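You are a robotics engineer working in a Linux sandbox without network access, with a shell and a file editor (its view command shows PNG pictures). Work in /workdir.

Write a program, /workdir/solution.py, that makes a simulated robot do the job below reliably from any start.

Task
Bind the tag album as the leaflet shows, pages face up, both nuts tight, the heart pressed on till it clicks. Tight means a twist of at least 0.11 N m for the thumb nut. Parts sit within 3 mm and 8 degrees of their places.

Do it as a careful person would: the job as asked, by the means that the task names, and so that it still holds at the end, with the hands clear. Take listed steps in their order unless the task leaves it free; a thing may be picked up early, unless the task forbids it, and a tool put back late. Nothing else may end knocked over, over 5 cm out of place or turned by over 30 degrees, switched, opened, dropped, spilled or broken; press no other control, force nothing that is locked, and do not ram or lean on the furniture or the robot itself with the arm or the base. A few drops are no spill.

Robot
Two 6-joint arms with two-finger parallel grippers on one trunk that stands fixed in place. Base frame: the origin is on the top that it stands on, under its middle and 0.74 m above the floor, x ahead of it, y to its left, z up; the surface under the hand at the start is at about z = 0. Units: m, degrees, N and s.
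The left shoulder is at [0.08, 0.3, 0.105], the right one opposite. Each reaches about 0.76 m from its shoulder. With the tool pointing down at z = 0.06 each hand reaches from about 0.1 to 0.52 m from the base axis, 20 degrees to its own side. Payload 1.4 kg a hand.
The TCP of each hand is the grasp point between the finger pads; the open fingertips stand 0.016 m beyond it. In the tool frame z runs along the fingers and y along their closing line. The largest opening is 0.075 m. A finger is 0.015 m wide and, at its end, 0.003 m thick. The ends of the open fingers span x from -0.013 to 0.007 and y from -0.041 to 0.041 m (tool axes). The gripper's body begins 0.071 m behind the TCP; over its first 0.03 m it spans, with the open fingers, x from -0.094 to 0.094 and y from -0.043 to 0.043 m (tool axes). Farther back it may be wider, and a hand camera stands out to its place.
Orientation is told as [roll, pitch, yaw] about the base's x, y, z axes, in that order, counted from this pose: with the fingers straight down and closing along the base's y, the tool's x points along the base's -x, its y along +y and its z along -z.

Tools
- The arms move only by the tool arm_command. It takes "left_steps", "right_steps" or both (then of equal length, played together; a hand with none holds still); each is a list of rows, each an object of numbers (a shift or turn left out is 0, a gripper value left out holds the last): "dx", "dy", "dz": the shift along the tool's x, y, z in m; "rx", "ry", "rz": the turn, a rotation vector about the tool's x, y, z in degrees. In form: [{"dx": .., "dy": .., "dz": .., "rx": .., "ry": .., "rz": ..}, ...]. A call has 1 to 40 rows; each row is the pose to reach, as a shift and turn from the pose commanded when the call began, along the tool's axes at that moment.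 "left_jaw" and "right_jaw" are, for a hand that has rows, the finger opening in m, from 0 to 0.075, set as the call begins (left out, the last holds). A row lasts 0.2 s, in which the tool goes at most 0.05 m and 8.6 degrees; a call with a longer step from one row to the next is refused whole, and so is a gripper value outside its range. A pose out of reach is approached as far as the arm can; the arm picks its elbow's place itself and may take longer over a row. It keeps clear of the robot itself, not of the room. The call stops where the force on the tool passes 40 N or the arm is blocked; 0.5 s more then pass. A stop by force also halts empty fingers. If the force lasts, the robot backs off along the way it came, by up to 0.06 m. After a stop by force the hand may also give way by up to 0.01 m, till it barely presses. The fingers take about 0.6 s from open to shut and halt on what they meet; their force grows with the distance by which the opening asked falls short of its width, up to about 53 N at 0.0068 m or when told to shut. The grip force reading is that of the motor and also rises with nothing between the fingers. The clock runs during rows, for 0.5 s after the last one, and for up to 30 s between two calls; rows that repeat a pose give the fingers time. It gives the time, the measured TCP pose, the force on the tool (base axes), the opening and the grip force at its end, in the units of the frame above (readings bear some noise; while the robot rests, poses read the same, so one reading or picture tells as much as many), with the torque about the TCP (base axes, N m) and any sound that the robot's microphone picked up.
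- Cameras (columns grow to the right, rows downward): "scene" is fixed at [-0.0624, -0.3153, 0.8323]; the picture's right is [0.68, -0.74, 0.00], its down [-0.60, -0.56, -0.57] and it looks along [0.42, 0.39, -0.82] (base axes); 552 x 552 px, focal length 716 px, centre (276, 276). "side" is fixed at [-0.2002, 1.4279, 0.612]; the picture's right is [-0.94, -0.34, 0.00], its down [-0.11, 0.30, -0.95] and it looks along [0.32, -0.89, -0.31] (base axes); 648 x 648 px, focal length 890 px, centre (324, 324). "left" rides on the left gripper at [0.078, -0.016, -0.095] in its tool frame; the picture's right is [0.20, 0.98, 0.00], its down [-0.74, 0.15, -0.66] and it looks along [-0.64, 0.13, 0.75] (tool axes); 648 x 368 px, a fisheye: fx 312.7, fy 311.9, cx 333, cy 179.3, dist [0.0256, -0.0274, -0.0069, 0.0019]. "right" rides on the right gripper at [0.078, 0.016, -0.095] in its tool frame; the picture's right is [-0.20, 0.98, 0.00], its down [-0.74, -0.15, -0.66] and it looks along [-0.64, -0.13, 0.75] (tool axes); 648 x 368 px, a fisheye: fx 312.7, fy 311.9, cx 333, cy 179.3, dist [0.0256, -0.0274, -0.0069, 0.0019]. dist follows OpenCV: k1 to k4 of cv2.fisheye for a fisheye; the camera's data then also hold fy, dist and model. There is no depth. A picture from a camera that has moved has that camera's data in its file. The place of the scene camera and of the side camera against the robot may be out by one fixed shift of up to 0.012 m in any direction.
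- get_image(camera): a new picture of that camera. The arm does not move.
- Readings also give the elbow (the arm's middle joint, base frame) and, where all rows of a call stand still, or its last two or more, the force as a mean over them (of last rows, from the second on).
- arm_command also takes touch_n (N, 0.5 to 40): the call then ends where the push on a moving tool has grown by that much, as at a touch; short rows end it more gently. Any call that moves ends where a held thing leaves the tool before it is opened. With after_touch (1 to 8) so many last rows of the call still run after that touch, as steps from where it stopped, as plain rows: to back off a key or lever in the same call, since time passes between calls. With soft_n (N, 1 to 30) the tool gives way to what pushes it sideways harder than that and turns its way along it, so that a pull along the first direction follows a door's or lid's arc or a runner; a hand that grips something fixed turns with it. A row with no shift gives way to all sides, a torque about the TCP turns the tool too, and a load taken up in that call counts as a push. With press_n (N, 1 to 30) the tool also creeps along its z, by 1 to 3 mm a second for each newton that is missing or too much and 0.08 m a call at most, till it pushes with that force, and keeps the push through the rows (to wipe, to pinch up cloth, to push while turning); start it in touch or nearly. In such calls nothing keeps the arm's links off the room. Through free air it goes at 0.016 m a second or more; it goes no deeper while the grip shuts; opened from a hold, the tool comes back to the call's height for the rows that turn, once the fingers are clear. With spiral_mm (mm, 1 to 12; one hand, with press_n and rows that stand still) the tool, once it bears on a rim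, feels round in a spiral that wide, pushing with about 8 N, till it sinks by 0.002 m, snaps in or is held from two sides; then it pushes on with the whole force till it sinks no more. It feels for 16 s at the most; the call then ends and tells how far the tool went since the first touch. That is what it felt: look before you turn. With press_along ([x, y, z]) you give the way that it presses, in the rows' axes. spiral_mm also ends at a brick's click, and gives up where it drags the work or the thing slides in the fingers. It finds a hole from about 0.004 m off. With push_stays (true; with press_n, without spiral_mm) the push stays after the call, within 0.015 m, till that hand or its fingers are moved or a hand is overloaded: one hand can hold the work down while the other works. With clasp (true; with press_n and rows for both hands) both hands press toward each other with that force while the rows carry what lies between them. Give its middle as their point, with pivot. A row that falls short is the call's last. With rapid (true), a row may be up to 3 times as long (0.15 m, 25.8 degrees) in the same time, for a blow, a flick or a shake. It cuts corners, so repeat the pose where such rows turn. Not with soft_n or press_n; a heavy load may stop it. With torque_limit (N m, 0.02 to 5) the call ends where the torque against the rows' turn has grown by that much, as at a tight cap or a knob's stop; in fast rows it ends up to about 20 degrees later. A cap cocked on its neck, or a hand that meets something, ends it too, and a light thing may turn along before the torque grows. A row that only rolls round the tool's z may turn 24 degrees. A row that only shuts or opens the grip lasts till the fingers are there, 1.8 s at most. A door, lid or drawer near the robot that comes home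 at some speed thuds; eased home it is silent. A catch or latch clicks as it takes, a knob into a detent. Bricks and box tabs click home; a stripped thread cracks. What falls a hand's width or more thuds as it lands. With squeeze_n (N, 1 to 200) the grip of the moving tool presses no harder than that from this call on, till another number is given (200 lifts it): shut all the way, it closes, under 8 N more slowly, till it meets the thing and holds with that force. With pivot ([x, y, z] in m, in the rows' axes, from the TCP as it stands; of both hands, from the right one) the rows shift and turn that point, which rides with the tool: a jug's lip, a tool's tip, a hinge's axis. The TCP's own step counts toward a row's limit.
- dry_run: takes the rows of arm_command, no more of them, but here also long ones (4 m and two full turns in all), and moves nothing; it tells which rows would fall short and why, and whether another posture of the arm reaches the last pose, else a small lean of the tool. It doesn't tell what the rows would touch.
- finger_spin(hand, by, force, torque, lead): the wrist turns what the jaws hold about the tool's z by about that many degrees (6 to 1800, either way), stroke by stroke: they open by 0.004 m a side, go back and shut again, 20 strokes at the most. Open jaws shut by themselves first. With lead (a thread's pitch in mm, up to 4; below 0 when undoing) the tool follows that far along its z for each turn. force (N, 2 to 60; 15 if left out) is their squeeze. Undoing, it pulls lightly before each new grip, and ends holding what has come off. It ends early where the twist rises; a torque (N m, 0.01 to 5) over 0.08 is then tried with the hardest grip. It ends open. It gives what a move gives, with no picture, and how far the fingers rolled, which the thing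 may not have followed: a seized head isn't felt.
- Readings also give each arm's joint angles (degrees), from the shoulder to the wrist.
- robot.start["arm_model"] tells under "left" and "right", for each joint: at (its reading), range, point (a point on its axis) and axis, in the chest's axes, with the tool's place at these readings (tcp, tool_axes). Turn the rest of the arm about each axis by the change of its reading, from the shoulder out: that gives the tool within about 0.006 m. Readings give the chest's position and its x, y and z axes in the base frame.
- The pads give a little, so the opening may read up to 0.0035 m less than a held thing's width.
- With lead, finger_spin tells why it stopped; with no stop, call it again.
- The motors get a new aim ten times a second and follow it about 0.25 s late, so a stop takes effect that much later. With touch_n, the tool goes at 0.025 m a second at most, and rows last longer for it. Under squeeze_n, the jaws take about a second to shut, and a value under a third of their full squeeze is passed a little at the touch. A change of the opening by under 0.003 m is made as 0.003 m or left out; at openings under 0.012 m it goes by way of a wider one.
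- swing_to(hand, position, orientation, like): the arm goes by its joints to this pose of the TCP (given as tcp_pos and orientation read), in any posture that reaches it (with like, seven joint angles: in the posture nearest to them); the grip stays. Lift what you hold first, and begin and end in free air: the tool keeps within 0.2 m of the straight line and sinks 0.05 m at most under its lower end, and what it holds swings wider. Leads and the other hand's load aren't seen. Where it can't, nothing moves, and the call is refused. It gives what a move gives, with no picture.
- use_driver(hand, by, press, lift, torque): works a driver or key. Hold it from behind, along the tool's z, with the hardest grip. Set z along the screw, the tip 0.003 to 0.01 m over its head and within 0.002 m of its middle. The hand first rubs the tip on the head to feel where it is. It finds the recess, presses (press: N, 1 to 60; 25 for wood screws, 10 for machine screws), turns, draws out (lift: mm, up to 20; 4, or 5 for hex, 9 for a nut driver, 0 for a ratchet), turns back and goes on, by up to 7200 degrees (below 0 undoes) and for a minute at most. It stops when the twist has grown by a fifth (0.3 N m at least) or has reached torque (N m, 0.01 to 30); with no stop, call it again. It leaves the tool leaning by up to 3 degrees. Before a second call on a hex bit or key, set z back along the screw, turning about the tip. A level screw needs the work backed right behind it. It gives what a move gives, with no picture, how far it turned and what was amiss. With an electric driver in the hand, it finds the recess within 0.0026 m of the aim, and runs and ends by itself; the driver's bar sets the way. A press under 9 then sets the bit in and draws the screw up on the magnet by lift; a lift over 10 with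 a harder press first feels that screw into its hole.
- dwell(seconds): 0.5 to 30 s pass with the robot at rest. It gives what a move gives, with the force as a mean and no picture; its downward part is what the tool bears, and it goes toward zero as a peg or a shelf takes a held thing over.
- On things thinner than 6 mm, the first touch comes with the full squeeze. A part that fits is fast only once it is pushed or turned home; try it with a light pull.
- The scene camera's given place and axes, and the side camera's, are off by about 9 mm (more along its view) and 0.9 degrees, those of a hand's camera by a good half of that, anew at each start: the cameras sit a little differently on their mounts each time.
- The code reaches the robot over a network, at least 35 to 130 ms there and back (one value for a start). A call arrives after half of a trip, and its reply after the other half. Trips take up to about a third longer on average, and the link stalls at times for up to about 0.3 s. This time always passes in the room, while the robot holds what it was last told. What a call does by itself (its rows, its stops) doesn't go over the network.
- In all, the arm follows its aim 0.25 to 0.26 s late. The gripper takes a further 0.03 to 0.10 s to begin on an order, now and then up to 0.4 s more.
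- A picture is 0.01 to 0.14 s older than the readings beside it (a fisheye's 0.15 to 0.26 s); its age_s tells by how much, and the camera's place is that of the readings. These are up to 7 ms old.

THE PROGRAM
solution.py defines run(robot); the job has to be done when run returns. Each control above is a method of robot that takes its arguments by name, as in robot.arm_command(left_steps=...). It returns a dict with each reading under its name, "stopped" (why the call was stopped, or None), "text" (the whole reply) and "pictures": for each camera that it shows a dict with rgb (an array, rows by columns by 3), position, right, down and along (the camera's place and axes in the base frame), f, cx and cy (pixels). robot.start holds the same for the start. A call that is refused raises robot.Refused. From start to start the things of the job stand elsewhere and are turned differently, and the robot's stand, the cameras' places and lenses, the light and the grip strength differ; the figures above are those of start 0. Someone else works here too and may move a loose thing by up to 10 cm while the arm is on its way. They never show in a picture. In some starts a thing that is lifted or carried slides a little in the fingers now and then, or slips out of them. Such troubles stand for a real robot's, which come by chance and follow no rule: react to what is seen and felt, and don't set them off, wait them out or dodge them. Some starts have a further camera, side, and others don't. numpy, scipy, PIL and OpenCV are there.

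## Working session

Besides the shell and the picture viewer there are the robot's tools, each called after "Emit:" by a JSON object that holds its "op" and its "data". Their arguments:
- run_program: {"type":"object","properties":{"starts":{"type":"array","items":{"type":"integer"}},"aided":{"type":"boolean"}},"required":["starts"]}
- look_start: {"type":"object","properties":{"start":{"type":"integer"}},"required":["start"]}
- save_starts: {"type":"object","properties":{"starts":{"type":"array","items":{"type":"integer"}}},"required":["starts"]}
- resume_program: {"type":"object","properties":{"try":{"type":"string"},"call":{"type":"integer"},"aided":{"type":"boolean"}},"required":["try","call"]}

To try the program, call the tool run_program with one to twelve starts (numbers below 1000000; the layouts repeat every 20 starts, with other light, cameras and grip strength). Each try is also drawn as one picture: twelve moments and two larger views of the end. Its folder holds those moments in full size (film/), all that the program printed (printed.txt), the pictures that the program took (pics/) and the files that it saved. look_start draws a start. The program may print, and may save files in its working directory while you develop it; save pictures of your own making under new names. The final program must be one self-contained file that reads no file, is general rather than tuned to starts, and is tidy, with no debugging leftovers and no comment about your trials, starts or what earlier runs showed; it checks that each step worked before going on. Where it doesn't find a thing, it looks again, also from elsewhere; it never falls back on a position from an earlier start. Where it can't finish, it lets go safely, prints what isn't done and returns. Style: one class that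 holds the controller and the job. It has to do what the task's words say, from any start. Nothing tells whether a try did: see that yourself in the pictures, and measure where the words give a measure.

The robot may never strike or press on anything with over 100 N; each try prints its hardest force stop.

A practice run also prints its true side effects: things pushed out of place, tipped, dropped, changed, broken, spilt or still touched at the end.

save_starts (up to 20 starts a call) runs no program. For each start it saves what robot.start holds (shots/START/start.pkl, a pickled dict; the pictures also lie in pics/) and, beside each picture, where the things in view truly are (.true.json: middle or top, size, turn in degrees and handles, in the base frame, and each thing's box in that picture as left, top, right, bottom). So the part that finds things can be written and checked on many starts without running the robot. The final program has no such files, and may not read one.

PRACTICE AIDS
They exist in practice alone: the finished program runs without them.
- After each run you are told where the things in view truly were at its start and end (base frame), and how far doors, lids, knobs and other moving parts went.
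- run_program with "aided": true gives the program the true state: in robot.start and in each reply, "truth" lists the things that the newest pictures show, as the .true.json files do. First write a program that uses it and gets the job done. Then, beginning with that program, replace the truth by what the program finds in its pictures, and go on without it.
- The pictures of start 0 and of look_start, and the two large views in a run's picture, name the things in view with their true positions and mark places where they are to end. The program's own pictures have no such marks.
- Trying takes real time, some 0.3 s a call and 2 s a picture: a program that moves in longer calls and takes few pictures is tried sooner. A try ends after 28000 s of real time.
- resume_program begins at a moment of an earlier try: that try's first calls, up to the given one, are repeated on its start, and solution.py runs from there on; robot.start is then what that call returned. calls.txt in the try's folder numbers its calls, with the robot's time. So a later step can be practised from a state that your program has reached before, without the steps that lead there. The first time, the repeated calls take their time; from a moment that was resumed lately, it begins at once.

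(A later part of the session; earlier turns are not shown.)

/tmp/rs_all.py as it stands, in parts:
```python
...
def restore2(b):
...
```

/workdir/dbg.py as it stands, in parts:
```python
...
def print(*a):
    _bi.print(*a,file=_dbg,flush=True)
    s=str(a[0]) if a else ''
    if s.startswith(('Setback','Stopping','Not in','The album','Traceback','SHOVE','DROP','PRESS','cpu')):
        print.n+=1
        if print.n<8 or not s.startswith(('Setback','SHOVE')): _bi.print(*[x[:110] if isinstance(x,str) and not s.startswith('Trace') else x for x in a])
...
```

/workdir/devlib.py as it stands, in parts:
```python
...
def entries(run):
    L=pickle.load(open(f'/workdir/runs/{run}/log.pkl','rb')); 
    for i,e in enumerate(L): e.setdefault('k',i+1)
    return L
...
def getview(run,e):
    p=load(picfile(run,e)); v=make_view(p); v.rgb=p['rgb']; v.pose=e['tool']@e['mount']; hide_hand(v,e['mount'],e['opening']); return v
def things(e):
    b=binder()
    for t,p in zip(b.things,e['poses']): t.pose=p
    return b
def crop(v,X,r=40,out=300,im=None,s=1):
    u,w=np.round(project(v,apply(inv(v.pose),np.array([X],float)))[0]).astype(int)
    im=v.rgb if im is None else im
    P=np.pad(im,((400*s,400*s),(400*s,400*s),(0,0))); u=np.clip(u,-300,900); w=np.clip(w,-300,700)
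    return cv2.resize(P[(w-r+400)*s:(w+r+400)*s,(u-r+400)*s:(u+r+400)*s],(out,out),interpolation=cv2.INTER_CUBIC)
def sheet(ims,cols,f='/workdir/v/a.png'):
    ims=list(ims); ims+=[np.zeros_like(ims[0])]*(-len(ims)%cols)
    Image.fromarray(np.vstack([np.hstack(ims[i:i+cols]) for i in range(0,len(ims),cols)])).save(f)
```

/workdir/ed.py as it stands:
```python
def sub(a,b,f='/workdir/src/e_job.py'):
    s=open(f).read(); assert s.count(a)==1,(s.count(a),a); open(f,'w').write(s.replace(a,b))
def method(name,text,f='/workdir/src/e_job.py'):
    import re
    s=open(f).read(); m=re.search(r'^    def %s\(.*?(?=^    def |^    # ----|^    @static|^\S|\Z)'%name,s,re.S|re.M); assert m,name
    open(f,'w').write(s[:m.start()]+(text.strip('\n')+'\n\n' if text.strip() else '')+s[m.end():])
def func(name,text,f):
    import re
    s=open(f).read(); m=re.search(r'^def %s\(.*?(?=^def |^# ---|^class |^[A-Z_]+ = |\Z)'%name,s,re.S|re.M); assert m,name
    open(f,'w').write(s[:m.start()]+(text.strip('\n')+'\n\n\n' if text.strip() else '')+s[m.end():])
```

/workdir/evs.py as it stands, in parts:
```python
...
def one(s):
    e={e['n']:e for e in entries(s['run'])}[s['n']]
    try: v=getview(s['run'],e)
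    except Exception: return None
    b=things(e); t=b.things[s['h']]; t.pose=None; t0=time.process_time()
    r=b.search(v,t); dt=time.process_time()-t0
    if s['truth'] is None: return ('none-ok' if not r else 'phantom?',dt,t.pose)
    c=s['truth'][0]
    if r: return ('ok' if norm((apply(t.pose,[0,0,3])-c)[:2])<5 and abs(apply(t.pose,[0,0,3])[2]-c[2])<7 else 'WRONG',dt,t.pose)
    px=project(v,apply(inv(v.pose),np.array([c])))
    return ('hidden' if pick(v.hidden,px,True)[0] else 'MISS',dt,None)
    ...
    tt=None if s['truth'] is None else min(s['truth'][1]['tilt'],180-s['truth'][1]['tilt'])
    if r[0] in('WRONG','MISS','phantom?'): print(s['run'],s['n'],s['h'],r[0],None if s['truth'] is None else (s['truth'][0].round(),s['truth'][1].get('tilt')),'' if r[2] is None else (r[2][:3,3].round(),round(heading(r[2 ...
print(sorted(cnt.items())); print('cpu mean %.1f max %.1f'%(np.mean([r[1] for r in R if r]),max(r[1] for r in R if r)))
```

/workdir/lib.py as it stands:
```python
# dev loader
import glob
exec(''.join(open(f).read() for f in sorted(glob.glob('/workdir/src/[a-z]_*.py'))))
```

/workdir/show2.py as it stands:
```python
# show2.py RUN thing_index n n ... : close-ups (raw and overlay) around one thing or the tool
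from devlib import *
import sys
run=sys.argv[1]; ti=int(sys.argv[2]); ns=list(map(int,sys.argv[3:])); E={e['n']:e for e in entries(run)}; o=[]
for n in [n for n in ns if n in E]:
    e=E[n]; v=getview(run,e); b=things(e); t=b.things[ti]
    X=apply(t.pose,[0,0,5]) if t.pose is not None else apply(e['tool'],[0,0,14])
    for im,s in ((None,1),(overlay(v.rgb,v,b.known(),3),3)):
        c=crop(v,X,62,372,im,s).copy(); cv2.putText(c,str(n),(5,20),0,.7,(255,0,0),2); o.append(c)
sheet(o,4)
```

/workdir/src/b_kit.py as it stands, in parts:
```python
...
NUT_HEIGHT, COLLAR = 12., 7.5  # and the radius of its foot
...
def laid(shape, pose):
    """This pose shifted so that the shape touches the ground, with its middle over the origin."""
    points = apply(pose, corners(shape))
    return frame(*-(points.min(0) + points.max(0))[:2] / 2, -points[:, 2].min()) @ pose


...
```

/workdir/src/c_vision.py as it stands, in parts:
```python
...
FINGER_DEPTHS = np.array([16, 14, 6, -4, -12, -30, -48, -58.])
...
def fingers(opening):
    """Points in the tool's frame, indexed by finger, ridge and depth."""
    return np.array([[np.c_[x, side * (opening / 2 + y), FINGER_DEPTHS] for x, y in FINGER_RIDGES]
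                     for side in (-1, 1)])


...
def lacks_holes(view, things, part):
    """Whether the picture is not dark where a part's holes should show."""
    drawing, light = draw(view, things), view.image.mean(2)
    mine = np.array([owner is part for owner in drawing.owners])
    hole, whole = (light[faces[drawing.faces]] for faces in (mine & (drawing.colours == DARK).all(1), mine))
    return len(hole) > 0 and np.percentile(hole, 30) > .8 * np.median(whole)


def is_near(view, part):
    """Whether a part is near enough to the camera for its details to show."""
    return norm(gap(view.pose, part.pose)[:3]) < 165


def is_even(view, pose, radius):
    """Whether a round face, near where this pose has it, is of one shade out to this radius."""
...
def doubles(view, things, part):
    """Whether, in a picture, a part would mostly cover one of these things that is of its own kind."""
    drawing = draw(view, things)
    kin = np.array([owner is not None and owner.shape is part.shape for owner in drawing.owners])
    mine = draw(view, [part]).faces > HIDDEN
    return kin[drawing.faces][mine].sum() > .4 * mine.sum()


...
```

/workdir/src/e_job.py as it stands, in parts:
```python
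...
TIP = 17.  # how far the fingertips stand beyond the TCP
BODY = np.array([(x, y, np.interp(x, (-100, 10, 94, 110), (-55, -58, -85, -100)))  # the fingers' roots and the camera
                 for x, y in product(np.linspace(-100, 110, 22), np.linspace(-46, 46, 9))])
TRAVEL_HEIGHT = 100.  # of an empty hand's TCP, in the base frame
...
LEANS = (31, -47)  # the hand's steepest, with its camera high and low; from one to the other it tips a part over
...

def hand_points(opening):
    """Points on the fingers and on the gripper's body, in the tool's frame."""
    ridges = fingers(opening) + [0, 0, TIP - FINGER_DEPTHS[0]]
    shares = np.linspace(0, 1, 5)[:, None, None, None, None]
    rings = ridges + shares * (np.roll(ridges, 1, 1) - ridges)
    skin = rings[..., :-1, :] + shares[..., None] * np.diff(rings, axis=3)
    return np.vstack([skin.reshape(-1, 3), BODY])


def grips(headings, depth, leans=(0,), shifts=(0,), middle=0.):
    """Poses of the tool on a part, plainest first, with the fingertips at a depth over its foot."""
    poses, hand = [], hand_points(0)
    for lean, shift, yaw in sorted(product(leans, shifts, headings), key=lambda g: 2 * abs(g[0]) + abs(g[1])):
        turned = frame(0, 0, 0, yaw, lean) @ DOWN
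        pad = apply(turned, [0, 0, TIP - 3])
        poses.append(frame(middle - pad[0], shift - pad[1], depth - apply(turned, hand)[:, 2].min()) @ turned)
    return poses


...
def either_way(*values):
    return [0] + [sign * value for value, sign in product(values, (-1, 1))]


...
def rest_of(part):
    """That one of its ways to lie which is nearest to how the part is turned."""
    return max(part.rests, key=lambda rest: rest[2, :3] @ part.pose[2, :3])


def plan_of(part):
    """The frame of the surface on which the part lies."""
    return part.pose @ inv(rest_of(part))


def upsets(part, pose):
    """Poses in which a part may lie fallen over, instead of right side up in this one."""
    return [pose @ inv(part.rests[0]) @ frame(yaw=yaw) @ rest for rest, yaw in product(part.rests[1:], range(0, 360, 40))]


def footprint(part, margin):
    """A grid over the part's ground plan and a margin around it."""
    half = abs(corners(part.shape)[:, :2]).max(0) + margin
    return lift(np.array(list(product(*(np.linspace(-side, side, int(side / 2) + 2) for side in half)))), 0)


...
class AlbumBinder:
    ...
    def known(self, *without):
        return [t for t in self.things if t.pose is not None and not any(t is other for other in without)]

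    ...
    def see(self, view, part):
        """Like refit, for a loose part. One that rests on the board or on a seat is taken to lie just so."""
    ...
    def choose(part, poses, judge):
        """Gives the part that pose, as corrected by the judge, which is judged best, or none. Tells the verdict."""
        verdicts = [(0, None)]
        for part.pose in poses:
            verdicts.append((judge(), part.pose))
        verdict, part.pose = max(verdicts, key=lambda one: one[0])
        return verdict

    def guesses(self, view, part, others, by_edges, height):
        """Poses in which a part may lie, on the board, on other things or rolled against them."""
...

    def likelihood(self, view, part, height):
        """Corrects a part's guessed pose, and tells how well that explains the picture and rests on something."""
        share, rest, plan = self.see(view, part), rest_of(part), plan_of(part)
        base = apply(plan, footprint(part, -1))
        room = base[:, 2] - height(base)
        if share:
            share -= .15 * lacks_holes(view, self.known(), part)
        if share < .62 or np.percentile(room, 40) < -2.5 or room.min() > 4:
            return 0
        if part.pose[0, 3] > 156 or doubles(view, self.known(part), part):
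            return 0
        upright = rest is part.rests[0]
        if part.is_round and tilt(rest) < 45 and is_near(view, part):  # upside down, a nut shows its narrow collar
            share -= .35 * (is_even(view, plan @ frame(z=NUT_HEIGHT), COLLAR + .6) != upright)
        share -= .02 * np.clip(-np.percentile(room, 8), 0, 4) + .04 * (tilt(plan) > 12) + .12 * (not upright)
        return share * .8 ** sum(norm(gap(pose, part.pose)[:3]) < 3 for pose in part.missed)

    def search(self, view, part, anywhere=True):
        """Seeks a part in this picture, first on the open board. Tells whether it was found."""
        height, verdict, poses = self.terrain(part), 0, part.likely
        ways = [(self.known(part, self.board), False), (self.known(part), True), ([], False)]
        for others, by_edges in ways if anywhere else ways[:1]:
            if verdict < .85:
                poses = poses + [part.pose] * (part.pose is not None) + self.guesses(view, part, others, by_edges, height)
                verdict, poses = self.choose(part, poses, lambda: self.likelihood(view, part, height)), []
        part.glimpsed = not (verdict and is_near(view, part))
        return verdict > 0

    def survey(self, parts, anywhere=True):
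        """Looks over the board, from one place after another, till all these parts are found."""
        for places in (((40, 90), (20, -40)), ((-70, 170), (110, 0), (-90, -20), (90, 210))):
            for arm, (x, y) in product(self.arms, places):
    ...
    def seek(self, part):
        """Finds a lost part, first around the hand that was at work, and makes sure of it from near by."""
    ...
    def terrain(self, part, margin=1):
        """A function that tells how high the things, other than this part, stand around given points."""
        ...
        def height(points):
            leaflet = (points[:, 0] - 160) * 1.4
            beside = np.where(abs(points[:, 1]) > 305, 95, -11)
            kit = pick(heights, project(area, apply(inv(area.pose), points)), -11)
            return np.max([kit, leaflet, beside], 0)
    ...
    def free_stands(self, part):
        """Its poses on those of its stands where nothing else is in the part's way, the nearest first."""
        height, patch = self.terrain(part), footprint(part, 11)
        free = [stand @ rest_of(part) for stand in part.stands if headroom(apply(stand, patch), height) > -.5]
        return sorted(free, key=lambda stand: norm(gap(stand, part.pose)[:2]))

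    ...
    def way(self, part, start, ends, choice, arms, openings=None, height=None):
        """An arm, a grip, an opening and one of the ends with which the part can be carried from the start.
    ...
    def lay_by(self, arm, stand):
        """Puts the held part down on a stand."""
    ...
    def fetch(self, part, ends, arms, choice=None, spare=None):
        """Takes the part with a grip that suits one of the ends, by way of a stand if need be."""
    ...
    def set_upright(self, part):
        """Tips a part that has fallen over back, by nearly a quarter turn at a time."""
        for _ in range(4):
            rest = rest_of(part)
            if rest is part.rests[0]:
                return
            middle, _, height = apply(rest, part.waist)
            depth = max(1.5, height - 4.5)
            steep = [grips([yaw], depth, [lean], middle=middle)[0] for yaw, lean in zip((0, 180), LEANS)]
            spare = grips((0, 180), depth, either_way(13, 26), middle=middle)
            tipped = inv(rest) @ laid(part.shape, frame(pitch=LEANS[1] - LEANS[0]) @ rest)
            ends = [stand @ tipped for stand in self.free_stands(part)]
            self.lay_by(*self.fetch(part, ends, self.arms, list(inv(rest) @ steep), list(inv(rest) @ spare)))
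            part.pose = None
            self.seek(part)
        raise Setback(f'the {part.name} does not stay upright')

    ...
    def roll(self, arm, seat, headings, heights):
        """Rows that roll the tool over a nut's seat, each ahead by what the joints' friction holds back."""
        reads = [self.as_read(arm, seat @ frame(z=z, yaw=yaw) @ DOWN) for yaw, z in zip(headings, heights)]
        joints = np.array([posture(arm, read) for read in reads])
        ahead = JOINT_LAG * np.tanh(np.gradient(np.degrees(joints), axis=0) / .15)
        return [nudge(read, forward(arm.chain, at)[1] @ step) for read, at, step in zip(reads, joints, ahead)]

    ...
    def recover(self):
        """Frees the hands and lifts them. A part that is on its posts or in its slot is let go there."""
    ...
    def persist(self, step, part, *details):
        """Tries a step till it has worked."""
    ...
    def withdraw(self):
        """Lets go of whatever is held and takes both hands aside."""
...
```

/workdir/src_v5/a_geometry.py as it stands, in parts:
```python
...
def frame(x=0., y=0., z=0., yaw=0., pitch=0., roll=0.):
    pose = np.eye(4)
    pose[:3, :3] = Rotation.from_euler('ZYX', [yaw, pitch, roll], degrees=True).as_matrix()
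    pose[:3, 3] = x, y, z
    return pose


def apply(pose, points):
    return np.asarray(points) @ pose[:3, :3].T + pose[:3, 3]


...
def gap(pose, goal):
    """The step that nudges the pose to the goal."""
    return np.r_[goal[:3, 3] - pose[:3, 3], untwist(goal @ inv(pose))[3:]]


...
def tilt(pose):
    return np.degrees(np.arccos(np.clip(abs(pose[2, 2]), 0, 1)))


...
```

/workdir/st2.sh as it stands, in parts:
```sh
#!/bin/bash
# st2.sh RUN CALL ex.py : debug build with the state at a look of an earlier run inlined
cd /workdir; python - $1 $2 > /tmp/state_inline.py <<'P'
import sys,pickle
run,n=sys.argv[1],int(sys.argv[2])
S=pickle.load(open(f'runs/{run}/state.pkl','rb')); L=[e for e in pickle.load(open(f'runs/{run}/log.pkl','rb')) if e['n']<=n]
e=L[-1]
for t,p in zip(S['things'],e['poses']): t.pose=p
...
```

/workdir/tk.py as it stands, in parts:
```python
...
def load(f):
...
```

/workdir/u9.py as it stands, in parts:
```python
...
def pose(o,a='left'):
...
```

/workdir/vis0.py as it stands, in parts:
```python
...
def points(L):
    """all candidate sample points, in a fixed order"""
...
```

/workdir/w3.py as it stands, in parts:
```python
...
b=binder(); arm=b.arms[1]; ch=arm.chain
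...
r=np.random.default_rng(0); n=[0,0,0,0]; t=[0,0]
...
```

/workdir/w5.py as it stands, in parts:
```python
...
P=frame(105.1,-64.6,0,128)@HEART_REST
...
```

```bash
cd /workdir; cat > e7.py <<'E'
from ed import *
sub("beside = np.where(abs(points[:, 1]) > 305, 95, -11)","beside = np.where(abs(points[:, 1]) > 305, 125, -11)")
method('likelihood','''
    def likelihood(self, view, part, height, former):
        """Corrects a part's guessed pose, and tells how well that explains the picture and rests on something.

        From afar it rather lies in its former way; from near by, right side up.
        """
        share, rest, plan = self.see(view, part), rest_of(part), plan_of(part)
        base = apply(plan, footprint(part, -1))
        room = base[:, 2] - height(base)
        if share:
            share -= .15 * lacks_holes(view, self.known(), part)
        if share < .62 or np.percentile(room, 40) < -2.5 or room.min() > 4:
            return 0
        if part.pose[0, 3] > 156 or doubles(view, self.known(part), part):
            return 0
        usual = rest is (part.rests[0] if is_near(view, part) else former)
        if stands_round(part) and is_near(view, part):  # upside down, a nut shows its narrow collar
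            share -= .35 * (is_even(view, plan @ frame(z=NUT_HEIGHT), COLLAR + .6) != usual)
        share -= .02 * np.clip(-np.percentile(room, 8), 0, 4) + .04 * (tilt(plan) > 12) + .12 * (not usual)
        return share * .8 ** sum(norm(gap(pose, part.pose)[:3]) < 3 for pose in part.missed)
''')
method('search','''
    def search(self, view, part, anywhere=True):
        """Seeks a part in this picture, first on the open board. Tells whether it was found."""
        height, verdict, poses = self.terrain(part), 0, part.likely
        former = part.rests[0] if part.pose is None else rest_of(part)
        ways = [(self.known(part, self.board), False), (self.known(part), True), ([], False)]
        for others, by_edges in ways if anywhere else ways[:1]:
            if verdict < .85:
                poses = poses + [part.pose] * (part.pose is not None)
                poses += self.guesses(view, part, others, by_edges, height)
                verdict, poses = self.choose(part, poses, lambda: self.likelihood(view, part, height, former)), []
        part.glimpsed = not (verdict and is_near(view, part))
        return verdict > 0
''')
sub('''def upsets(''','''def stands_round(part):
    """Whether the part, as it lies, is the same from all sides."""
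    return part.is_round and tilt(rest_of(part)) < 45


def upsets(''')
sub("spare = grips((0, 180), depth, either_way(13, 26), middle=middle)","spare = grips(range(0, 360, 30 if stands_round(part) else 180), depth, either_way(13, 26), middle=middle)")
sub('''list(inv(rest) @ spare)))
            part.pose = None
''','''list(inv(rest) @ spare)))
''')
E
python e7.py;  R="044_start21 044_start22 044_start24 044_start27 044_start35 044_start37 044_start38 044_start39 044_start46 044_start51 044_start53 044_start54 041_start25 041_start34"; python w4.py $R | sed 's/ [0-9.]*s$//' > /tmp/new.txt;  diff /tmp/old.txt /tmp/new.txt; python show2.py 046_start21 13 98 101 107 118
```

```text
36c36
<    front cover r 72 lean -12 y 17
---
>    front cover r 72 lean -12 y 35
81c81
<    front cover r 72 lean -12 y 17
---
>    front cover r 72 lean -12 y 35
99c99
<    front cover r 72 lean -12 y 17
---
>    front cover r 72 lean -12 y 35
```

View /workdir/v/a.png

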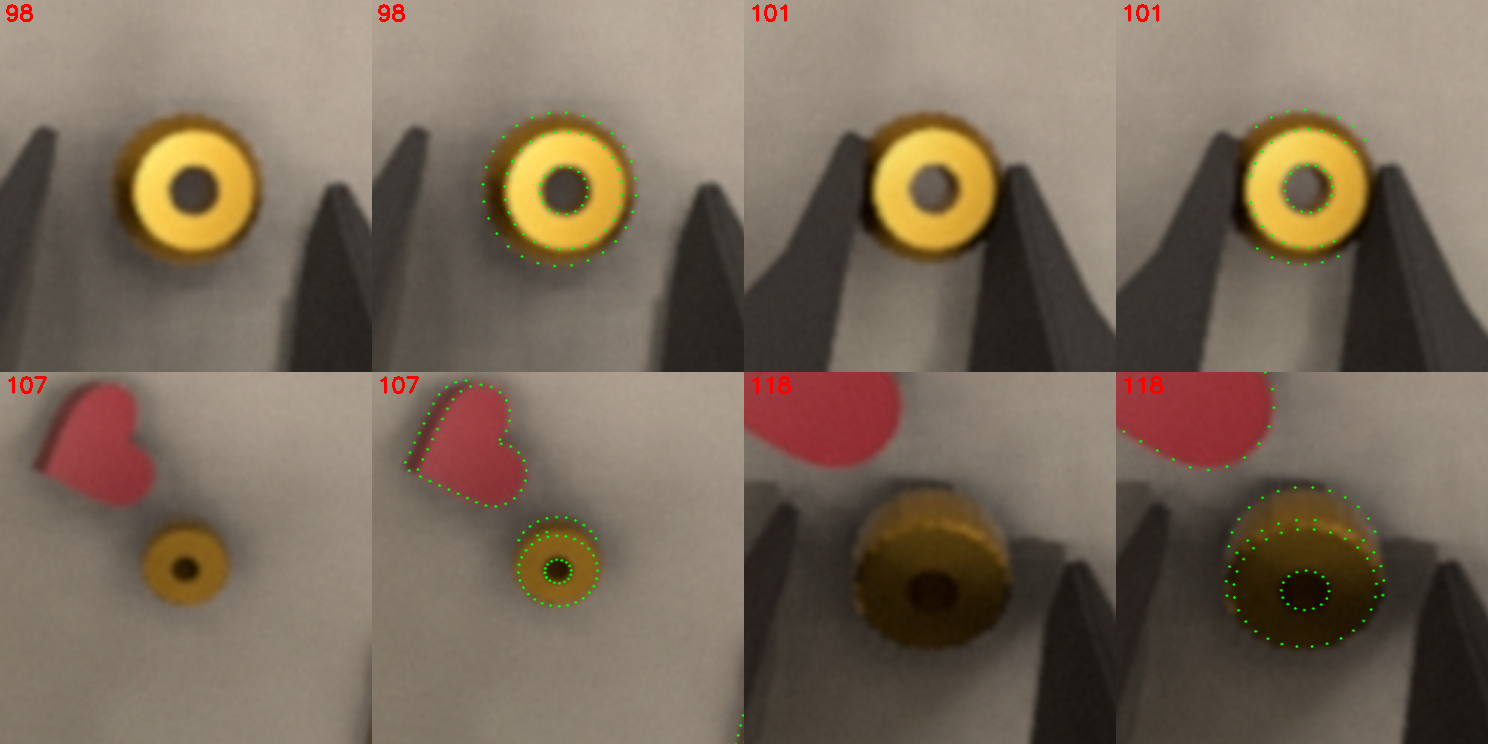

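```bash
cd /workdir; cat > e8.py <<'E'
from ed import *
sub("np.interp(x, (-100, 10, 94, 110), (-55, -58, -85, -100)))","np.interp(x, (-100, 10, 100), (-55, -58, -91)))")
sub("np.linspace(-100, 110, 22)","np.linspace(-100, 100, 21)")
sub("> 305, 125, -11)","> 298, 125, -11)")
E
python e8.py;  R="044_start21 044_start22 044_start24 044_start27 044_start35 044_start37 044_start38 044_start39 044_start46 044_start51 044_start53 044_start54 041_start25 041_start34"; python w4.py $R | sed 's/ [0-9.]*s$//' > /tmp/new.txt;  diff /tmp/old.txt /tmp/new.txt; grep -n -A8 "== heart" runs/044_start37/debug.txt | cut -c1-140;  grep -A3 "== heart" runs/044_start39/debug.txt | cut -c1-140
```

```text
8c8
<    spine strip l 32 lean -24 y 6
---
>    spine strip None
17c17
<    spine strip l 32 lean 0 y 0
---
>    spine strip None
26c26
<    spine strip l 32 lean 12 y 3
---
>    spine strip None
35c35
<    spine strip r 32 lean -12 y 3
---
>    spine strip None
44c44
<    spine strip r 32 lean 0 y 0
---
>    spine strip None
53c53
<    spine strip r 32 lean 0 y 0
---
>    spine strip None
62c62
<    spine strip r 32 lean 0 y 0
---
>    spine strip None
71c71
<    spine strip l 32 lean 0 y 0
---
>    spine strip None
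80c80
<    spine strip r 32 lean -12 y 3
---
>    spine strip None
89c89
<    spine strip l 32 lean -24 y 6
---
>    spine strip None
98c98
<    spine strip r 32 lean -12 y 3
---
>    spine strip None
107c107
<    spine strip l 32 lean -24 y 6
---
>    spine strip None
116c116
<    spine strip l 32 lean 0 y 0
---
>    spine strip None
125c125
<    spine strip l 32 lean -24 y 6
---
>    spine strip None
32:== heart call 554 t 1284
33-  search 557 heart (array([  24.4 , -198.96,    5.39]), 6, 0)
34-TAKE 559 heart right 44 [ 1.9 -0.  19.8] [  0. -13.  -0.] ()
35-   [585 arm_command] None | right joints allow a turn about the tool's z of: [50.0, -190.0] / heard: snap
36-The album is bound.
37-cpu 67.669832811 t 1383.3
== heart call 533 t 1253
  search 535 heart (array([ 22.03, -57.  ,   5.37]), -148, 0)
TAKE 545 heart left 44 [-3.8  0.  18. ] [180.  39.   0.] ()
LAYBY 554 heart [ 45.  -85.    5.3] 45.00000000000001
```

```bash
cd /workdir; cat > e9.py <<'E'
from ed import *
sub("np.interp(x, (-100, 10, 100), (-55, -58, -91)))","np.interp(x, (-100, 10, 106), (-55, -58, -97)))")
sub("np.linspace(-100, 100, 21)","np.linspace(-100, 106, 21)")
sub("> 298, 125, -11)","> 305, 125, -11)")
func('hand_points','''
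def finger_points(opening):
    """Points all over the fingers, in the tool's frame."""
    ridges = fingers(opening) + [0, 0, TIP - FINGER_DEPTHS[0]]
    shares = np.linspace(0, 1, 5)[:, None, None, None, None]
    rings = ridges + shares * (np.roll(ridges, 1, 1) - ridges)
    return (rings[..., :-1, :] + shares[..., None] * np.diff(rings, axis=3)).reshape(-1, 3)


def hand_points(opening):
    return np.vstack([finger_points(opening), BODY])
''','/workdir/src/e_job.py')
sub("poses, hand = [], hand_points(0)","poses, skin = [], finger_points(0)")
sub("depth - apply(turned, hand)[:, 2].min()","depth - apply(turned, skin)[:, 2].min()")
E
python e9.py;  R="044_start21 044_start22 044_start24 044_start27 044_start35 044_start37 044_start38 044_start39 044_start46 044_start51 044_start53 044_start54 041_start25 041_start34"; python w4.py $R | sed 's/ [0-9.]*s$//' > /tmp/new.txt;  diff /tmp/old.txt /tmp/new.txt
cat > ex16.py <<'E'
VERBOSE=False
def upset(b,part):
    """practice: tip the part further over"""
    rest=rest_of(part); middle,_,height=apply(rest,part.waist); depth=max(1.5,height-4.5)
    steep=[grips([yaw],depth,[lean],middle=middle)[0] for yaw,lean in zip((180,0),LEANS)]
    spare=grips((0,180),depth,either_way(13,26),middle=middle)
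    tipped=inv(rest)@laid(part.shape,frame(pitch=78)@rest)
    ends=[s@tipped for s in b.free_stands(part)]
    b.lay_by(*b.fetch(part,ends,b.arms,list(inv(rest)@steep),list(inv(rest)@spare)))
    part.setbacks=3; b.seek(part)
def main(b):
    restore2(b); h=b.heart; b.seek(h)
    for k in range(5):
        try:
            b.recover()
            if h.pose is None or h.glimpsed: b.seek(h)
            if rest_of(h) is h.rests[1]: break
            upset(b,h)
        except Setback as e: print('Setback',e)
    print('DROP now righting',b.robot.n); h.pose=None
    b.persist(b.pin,h)
    b.withdraw()
E
./st2.sh 044_start37 554 ex16.py
```

```text
1874 solution.py
```

Emit:
{"op": "resume_program", "data": {"try": "044_start37", "call": 554}}

```text
start 37: the program ran to its end; ended at 1838 s after 144 calls; force stops 0; side effects: none; picture: runs/047_start37/film.png
truly, at the start (base frame, m): spine strip middle [0.207, -0.095, 0.021], turned 0.0 degrees; album page middle [0.277, 0.22, 0.022], turned -90.0 degrees; spine strip middle [0.207, -0.141, 0.021], turned 0.0 degrees; album page middle [0.177, 0.22, 0.022], turned -90.0 degrees; spine strip middle [0.207, -0.187, 0.021], turned 0.0 degrees; album page middle [0.372, 0.22, 0.022], turned -90.0 degrees; spine strip middle [0.207, -0.233, 0.021], turned 0.0 degrees; album front cover middle [0.367, -0.175, 0.023], turned -90.0 degrees; thumb nut middle [0.274, 0.124, 0.017], turned 45.0 degrees; thumb nut middle [0.384, 0.071, 0.017], turned -171.0 degrees; heart brad middle [0.297, -0.179, 0.018], turned -84.0 degrees; yellow t-shirt middle [0.264, 0.433, 0.037], its own corners (two of the hem, then the upper outer ends) [[0.278, 0.384, 0.005], [0.218, 0.402, 0.006], [0.177, 0.431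, 0.005], [0.277, 0.468, 0.006]], the middle of its top edge [0.218, 0.415, 0.051], 18% lying open; folded teal t-shirt middle [0.232, -0.384, 0.03], turned -89.0 degrees; folded teal t-shirt middle [0.238, -0.379, 0.01], turned -91.0 degrees; t-shirt basket middle [0.252, 0.43, 0.033], turned 0.0 degrees; album leaflet middle [0.543, 0.033, 0.133], turned -91.0 degrees
truly, at the end (base frame, m): spine strip middle [0.256, 0.02, 0.015], turned 89.0 degrees; album page middle [0.237, 0.02, 0.021], turned -91.0 degrees; spine strip middle [0.256, 0.019, 0.022], turned 89.0 degrees; album page middle [0.237, 0.02, 0.028], turned -91.0 degrees; spine strip middle [0.256, 0.02, 0.029], turned 89.0 degrees; album page middle [0.237, 0.019, 0.035], turned -91.0 degrees; spine strip middle [0.256, 0.02, 0.036], turned 89.0 degrees; album front cover middle [0.237, 0.02, 0.043], turned -91.0 degrees; thumb nut middle [0.256, -0.02, 0.047], turned 50.0 degrees; thumb nut middle [0.256, 0.06, 0.047], turned 177.0 degrees; heart brad middle [0.228, -0.011, 0.049], turned -90.0 degrees; yellow t-shirt middle [0.264, 0.433, 0.037], its own corners (two of the hem, then the upper outer ends) [[0.278, 0.384, 0.005], [0.218, 0.402, 0.006], [0.177, 0.431, 0.005], [0.277, 0.468, 0.006]], the middle of its top edge [0.218, 0.415, 0.051], 18% lying open; folded teal t-shirt middle [0.232, -0.384, 0.03], turned -89.0 degrees; t-shirt basket middle [0.252, 0.43, 0.033], turned 0.0 degrees; folded teal t-shirt middle [0.238, -0.379, 0.01], turned -91.0 degrees; album back cover middle [0.237, 0.02, 0.029], turned -90.0 degrees
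DROP now righting 39
Setback: the heart lies otherwise than it seemed [49].
Setback: the heart lies otherwise than it seemed [57].
solution.py:1448: UserWarning: Gimbal lock detected. Setting third angle to zero since it is not possible to uniquely determine all angles.
  self.take(part, detour)
cpu 170.259784725 t 1837.9
```

```bash
cd /workdir; cut -c1-150 runs/047_start37/debug.txt; python - <<'E'
import re,subprocess
t=open('/workdir/runs/047_start37/debug.txt').read()
ns=re.findall(r'search (\d+)',t)
print(ns)
E
```

```text
  search 3 heart (array([  24.46, -199.05,    5.3 ]), 6, 0, 'rest', 0)
TAKE 6 heart left 44 [-6.7  0.  12. ] [180.  57.   0.] ()
LAYBY 14 heart [  12.77 -117.23   13.94] -135.0
  search 22 heart (array([  10.68, -119.33,   13.97]), -140, 3, 'rest', 2)
TAKE 24 heart right 44 [-6.1  0.  -5.7] [-180.  -43. -180.] ()
  search 30 heart (array([  10.33, -119.73,   12.13]), 136, 0, 'rest', 2)
  held: opening 27.0 grip [-5.2 -0.7 -5. ] [-176.  -43. -180.]
LAYBY 33 heart [  14.38 -114.38   11.32] 135.0
  search 39 heart (array([  16.6 , -113.39,    9.  ]), 135, 0, 'rest', 1)
DROP now righting 39
== heart call 39 t 1430
  search 41 heart (array([  16.4 , -113.58,    9.  ]), 135, 0, 'rest', 1)
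  search 43 heart (array([  16.72, -113.42,    9.  ]), 135, 0, 'rest', 1)
TAKE 45 heart right 44 [-2.2 -0.  -8.9] [-180.  -31. -180.] ()
  search 49 heart (array([  18.41, -115.08,    5.3 ]), 134, 0, 'rest', 0)
Setback: the heart lies otherwise than it seemed [49].
TAKE 52 heart right 44 [ 1.9 -0.  19.8] [ -0. -13.   0.] ()
  search 57 heart (array([  16.38, -113.52,    9.  ]), 135, 0, 'rest', 1)
Setback: the heart lies otherwise than it seemed [57].
TAKE 60 heart right 44 [-2.2  0.  -8.9] [-180.  -31. -180.] ()
  search 67 heart (array([  16.36, -113.7 ,    9.  ]), 135, 0, 'rest', 1)
LAYBY 70 heart [  12.   -115.     13.73] 180.0
  search 76 heart (array([   8.9 , -118.29,   12.12]), -173, 0, 'rest', 2)
TAKE 81 heart right 44 [-7.5 -0.   4.5] [  0. -90.   0.] ()
  search 85 heart (array([   8.92, -118.09,   12.12]), 155, 0, 'rest', 2)
LAYBY 88 heart [  13.59 -116.41   12.12] 45.00000000000001
TAKE 95 heart left 44 [-6.9 -0.  11.7] [ -0. -59.  -0.] ()
  search 99 heart (array([  14.86, -115.37,   12.12]), 44, 0, 'rest', 2)
LAYBY 102 heart [  14.   -115.      5.31] 0.0
  search 109 heart (array([  18.16, -115.42,    5.3 ]), -3, 0, 'rest', 0)
TAKE 111 heart right 44 [ 1.9 -0.  19.8] [  0. -13.  -0.] ()
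  search 117 heart (array([  18.1 , -115.31,    5.3 ]), -3, 0, 'rest', 0)
   [139 arm_command] None | right joints allow a turn about the tool's z of: [50.0, -190.0] / heard: snap
cpu 170.259784725 t 1837.9
['3', '22', '30', '39', '41', '43', '49', '57', '67', '76', '85', '99', '109', '117']
```

```bash
cd /workdir; python show2.py 047_start37 15 22 30 41 49 57 85
```

```text
(no output)
```

View /workdir/v/a.png

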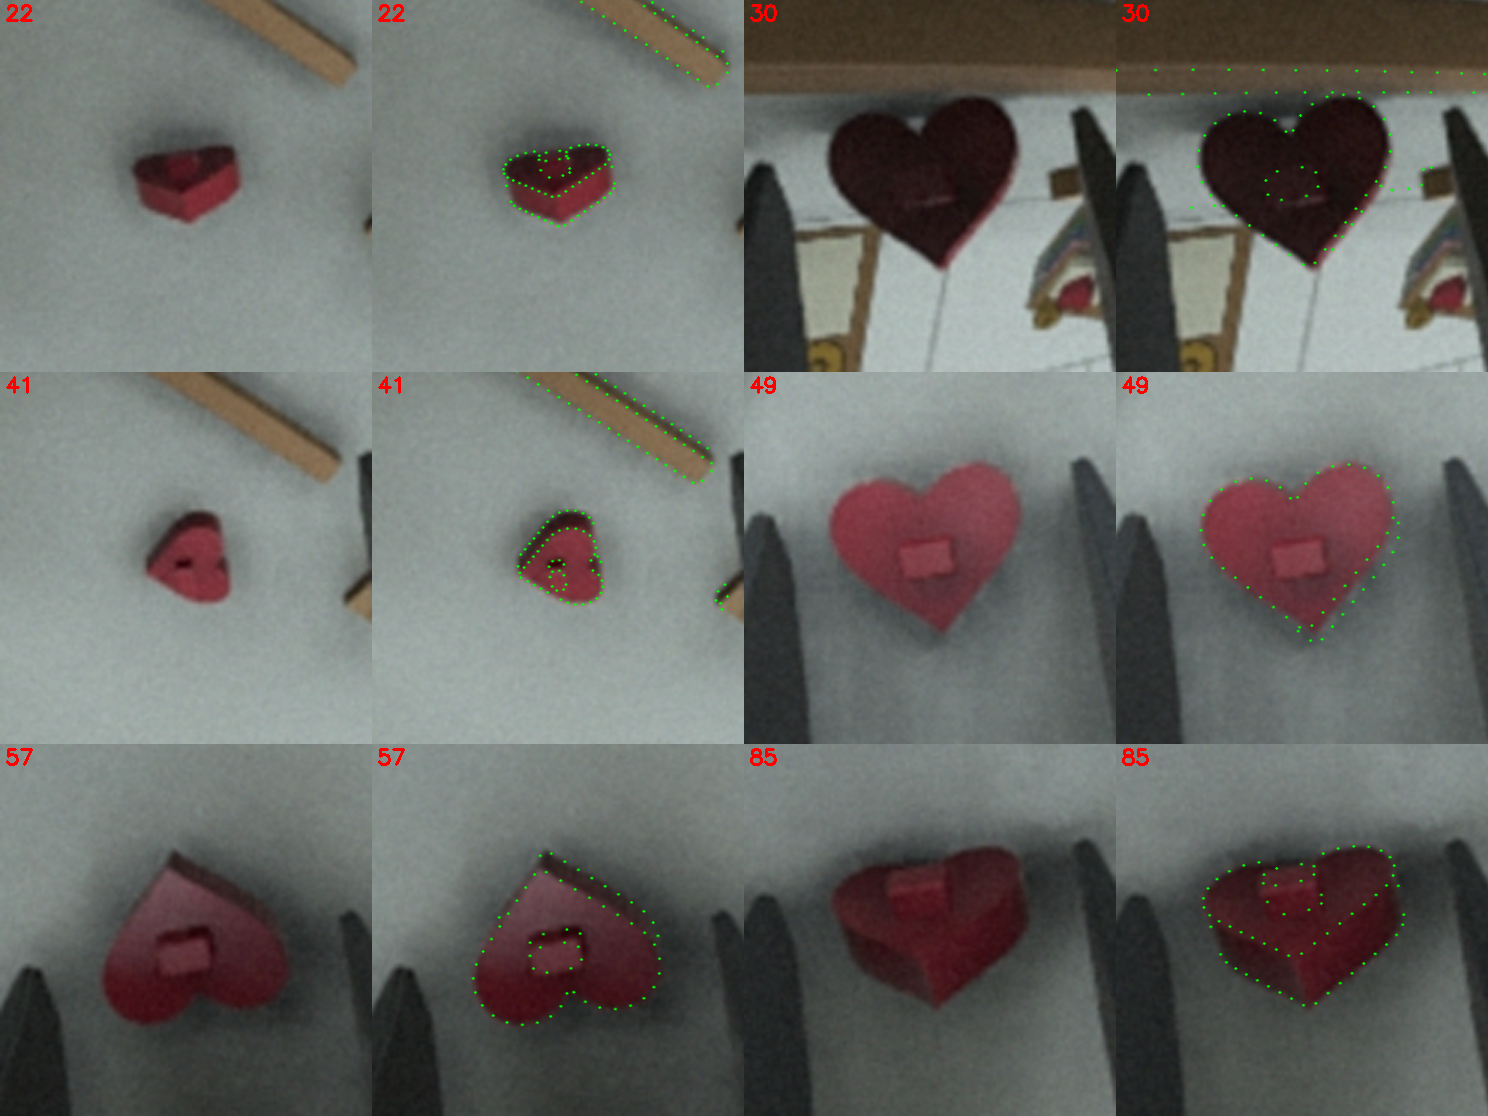

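```bash
cd /workdir; cat > e10.py <<'E'
from ed import *
sub('''        """Corrects a part's guessed pose, and tells how well that explains the picture and rests on something.

        From afar it rather lies in its former way; from near by, right side up.
        """
''','''        """Corrects a part's guessed pose, and tells how well that explains the picture and rests on something.

        In doubt the part lies in its former way.
        """
''')
sub('''        usual = rest is (part.rests[0] if is_near(view, part) else former)
''','')
sub("COLLAR + .6) != usual)","COLLAR + .6) != (rest is part.rests[0]))")
sub(".12 * (not usual)",".12 * (rest is not former)")
E
python e10.py; timeout 560 python evs.py | tail -22
```

```text
038_start10 27 5 MISS (array([-23., -21.,   8.]), 169) 
039_start10 472 13 MISS (array([-28.,  21.,  42.]), 0) 
039_start10 492 13 MISS (array([-28.,  21.,  42.]), 0) 
039_start10 652 14 MISS (array([-31., -27.,  42.]), 0) 
039_start10 657 14 MISS (array([-31., -27.,  42.]), 0) 
039_start10 822 15 WRONG (array([-14.,  -4.,  42.]), 90) (array([  5., -17.,   5.]), 136, 26)
039_start10 824 15 MISS (array([-14.,  -4.,  42.]), 90) 
039_start10 827 15 WRONG (array([-14.,  -4.,  42.]), 90) (array([-1., 16.,  5.]), -29, 26)
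039_start12 575 13 MISS (array([-13.,  22.,  40.]), 90) 
039_start12 577 13 MISS (array([-13.,  22.,  40.]), 90) 
039_start12 580 13 WRONG (array([-13.,  22.,  40.]), 90) (array([-13.,  17.,  31.]), 0, 0)
039_start12 590 13 MISS (array([-13.,  22.,  40.]), 90) 
039_start12 600 13 MISS (array([-13.,  22.,  40.]), 90) 
039_start12 610 13 MISS (array([-13.,  22.,  40.]), 90) 
039_start12 619 13 MISS (array([-13.,  22.,  40.]), 90) 
039_start12 629 13 MISS (array([-13.,  22.,  40.]), 90) 
040_start26 305 8 MISS (array([ 11., -56.,   6.]), 30) 
040_start26 327 8 MISS (array([ 11., -56.,   6.]), 30) 
040_start26 329 8 MISS (array([ 11., -56.,   6.]), 30) 
040_start28 600 15 MISS (array([132., -53.,   8.]), 26) 
[(('front', 'ok'), 5), (('heart', 'MISS'), 2), (('heart', 'WRONG'), 2), (('heart', 'hidden'), 1), (('heart', 'ok'), 6), (('nut', 'MISS'), 13), (('nut', 'WRONG'), 1), (('nut', 'hidden'), 9), (('nut', 'ok'), 32), (('page', 'none-ok'), 22), (('page', 'ok'), 26), (('page', 'phantom?'), 38), (('strip', 'MISS'), 14), (('strip', 'WRONG'), 1), (('strip', 'hidden'), 4), (('strip', 'ok'), 51)]
cpu mean 2.8 max 7.1
```

```bash
cd /workdir; sed -i 's/t.pose=None; t0=time.process_time()/t.pose=None; t.setbacks=1; t0=time.process_time()/; s/round(tilt(r\[2\]))/round(tilt(r[2]))/' evs.py; python - <<'E'
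s=open('/workdir/evs.py').read()
s=s.replace("if r[0] in('WRONG','MISS','phantom?'):","if r[0] in('WRONG','MISS','phantom?') or r[0]=='ok' and s['word'] in('nut','heart') and (tilt(r[2])>40 or r[2][2,2]<0 or tt>40):")
open('/workdir/evs.py','w').write(s)
E
timeout 570 python evs.py nut heart | tail -32
```

```text
036_start15 637 14 MISS (array([ 148., -146.,    6.]), 0) 
037_start0 445 13 WRONG (array([-17.,  39.,  36.]), 180) (array([-18.,  42.,  49.]), 140, 0)
037_start0 452 13 WRONG (array([-17.,  39.,  36.]), 180) (array([-18.,  42.,  49.]), -140, 1)
037_start0 473 13 MISS (array([-17.,  39.,  36.]), 180) 
039_start10 472 13 MISS (array([-28.,  21.,  42.]), 0) 
039_start10 492 13 MISS (array([-28.,  21.,  42.]), 0) 
039_start10 652 14 MISS (array([-31., -27.,  42.]), 0) 
039_start10 657 14 ok (array([-31., -27.,  42.]), 0) (array([-30., -27.,  49.]), 62, 1)
039_start10 822 15 WRONG (array([-14.,  -4.,  42.]), 90) (array([  5., -17.,   5.]), 136, 26)
039_start10 824 15 WRONG (array([-14.,  -4.,  42.]), 90) (array([  1., -21.,   9.]), 137, 0)
039_start10 827 15 WRONG (array([-14.,  -4.,  42.]), 90) (array([-1., 16.,  5.]), -29, 26)
039_start12 575 13 WRONG (array([-13.,  22.,  40.]), 90) (array([ 6., 14., 10.]), 101, 90)
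039_start12 577 13 MISS (array([-13.,  22.,  40.]), 90) 
039_start12 580 13 WRONG (array([-13.,  22.,  40.]), 90) (array([-13.,  17.,  31.]), 0, 0)
039_start12 590 13 MISS (array([-13.,  22.,  40.]), 90) 
039_start12 600 13 MISS (array([-13.,  22.,  40.]), 90) 
039_start12 610 13 MISS (array([-13.,  22.,  40.]), 90) 
039_start12 619 13 MISS (array([-13.,  22.,  40.]), 90) 
039_start12 629 13 MISS (array([-13.,  22.,  40.]), 90) 
040_start28 600 15 MISS (array([132., -53.,   8.]), 26) 
[(('heart', 'MISS'), 1), (('heart', 'WRONG'), 3), (('heart', 'hidden'), 1), (('heart', 'ok'), 6), (('nut', 'MISS'), 11), (('nut', 'WRONG'), 4), (('nut', 'hidden'), 9), (('nut', 'ok'), 31)]
cpu mean 8.4 max 20.2
```

```bash
cd /workdir; for d in runs/04[014]_*; do f=$(ls $d/debug.txt $d/printed.txt 2>/dev/null | head -1); awk -v d=${d#runs/} '/^==/{p=$2" "$3} /^Setback/{ if ($0 ~ /left the tool|not in the fingers/) print d, p, "SLIP" }' $f; done | cut -c1-60; cat > w12.py <<'E'
from devlib import *
S=pickle.load(open('set.pkl','rb')); o=[]
for run,n in (('039_start10',472),('039_start10',492),('039_start10',652),('039_start10',824),('039_start10',827),('039_start12',575),('039_start12',580),('039_start12',590),('036_start15',637),('040_start28',600),('037_start0',445),('037_start0',473)):
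    s=[s for s in S if s['run']==run and s['n']==n][0]; e={e['n']:e for e in entries(run)}[n]; v=getview(run,e)
    c=crop(v,s['truth'][0],70,330).copy(); cv2.putText(c,run[4:]+' %d'%n,(5,20),0,.6,(255,0,0),2); o.append(c)
sheet(o,4)
E
python w12.py
```

```text
040_start26 spine strip SLIP
041_start25 blue page SLIP
041_start31 thumb nut SLIP
041_start34 front cover SLIP
044_start21 thumb nut SLIP
044_start22 front cover SLIP
044_start22 thumb nut SLIP
044_start53 front cover SLIP
```

View /workdir/v/a.png

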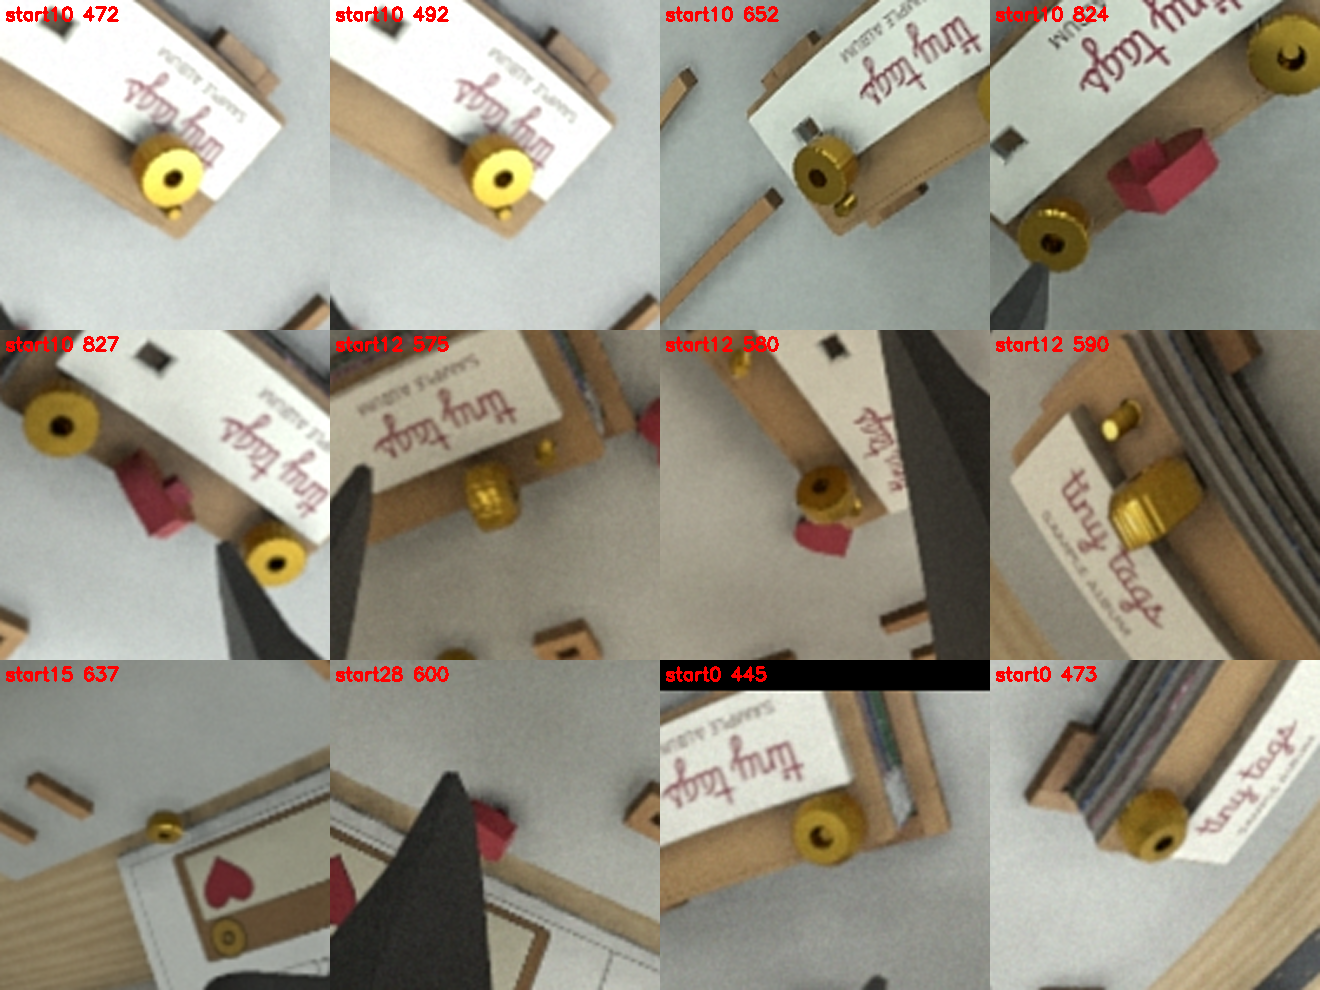

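```bash
cd /workdir; cat > w13.py <<'E'
from devlib import *
import sys
S=pickle.load(open('set.pkl','rb'))
for run,n in (('039_start10',472),('039_start10',652),('039_start10',824),('039_start12',575),('039_start12',590)):
    s=[s for s in S if s['run']==run and s['n']==n][0]; e={e['n']:e for e in entries(run)}[n]; v=getview(run,e)
    b=things(e); t=b.things[s['h']]; t.pose=None; t.setbacks=0; c=s['truth'][0]; H=b.terrain(t); print(run,n,c.round(),s['truth'][1]['tilt'])
    for others,be in [(b.known(t,b.board),False),(b.known(t),True),([],False)]:
        t.pose=None
        G=[g for g in b.guesses(v,t,others,be,H) if norm((g[:3,3]-c)[:2])<12]
        for g in G:
            t.pose=g; sh=b.see(v,t); P=t.pose; base=apply(plan_of(t),footprint(t,-1)); room=base[:,2]-H(base)
            t.pose=g; L=b.likelihood(v,t,H,t.rests[0])
            print('   way',be,len(others),g[:3,3].round(),round(tilt(g)),'->',P[:3,3].round(),round(tilt(P)),'share %.2f L %.2f room40 %.1f min %.1f'%(sh,L,np.percentile(room,40),room.min()))
E
python w13.py
```

```text
039_start10 472 [-28.  21.  42.] 0
   way True 15 [-27.  22.  37.] 0 -> [-28.  21.  37.] 0 share 0.00 L 0.00 room40 0.0 min -0.0
039_start10 652 [-31. -27.  42.] 0
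039_start10 824 [-14.  -4.  42.] 90
   way False 14 [-10.  -5.  36.] 26 -> [-10.  -5.  36.] 26 share 0.00 L 0.00 room40 -0.0 min -0.0
   way True 15 [-9. -6. 36.] 26 -> [-9. -6. 36.] 26 share 0.00 L 0.00 room40 -0.0 min -0.0
   way False 0 [-8. -6. 36.] 26 -> [-8. -6. 36.] 26 share 0.00 L 0.00 room40 -0.0 min -0.0
039_start12 575 [-13.  22.  40.] 90
   way True 15 [-11.  19.  31.] 0 -> [-11.  20.  31.] 0 share 0.56 L 0.00 room40 -0.0 min -0.0
039_start12 590 [-13.  22.  40.] 90
   way True 15 [-9. 21. 31.] 0 -> [-9. 21. 31.] 0 share 0.00 L 0.00 room40 0.0 min 0.0
```

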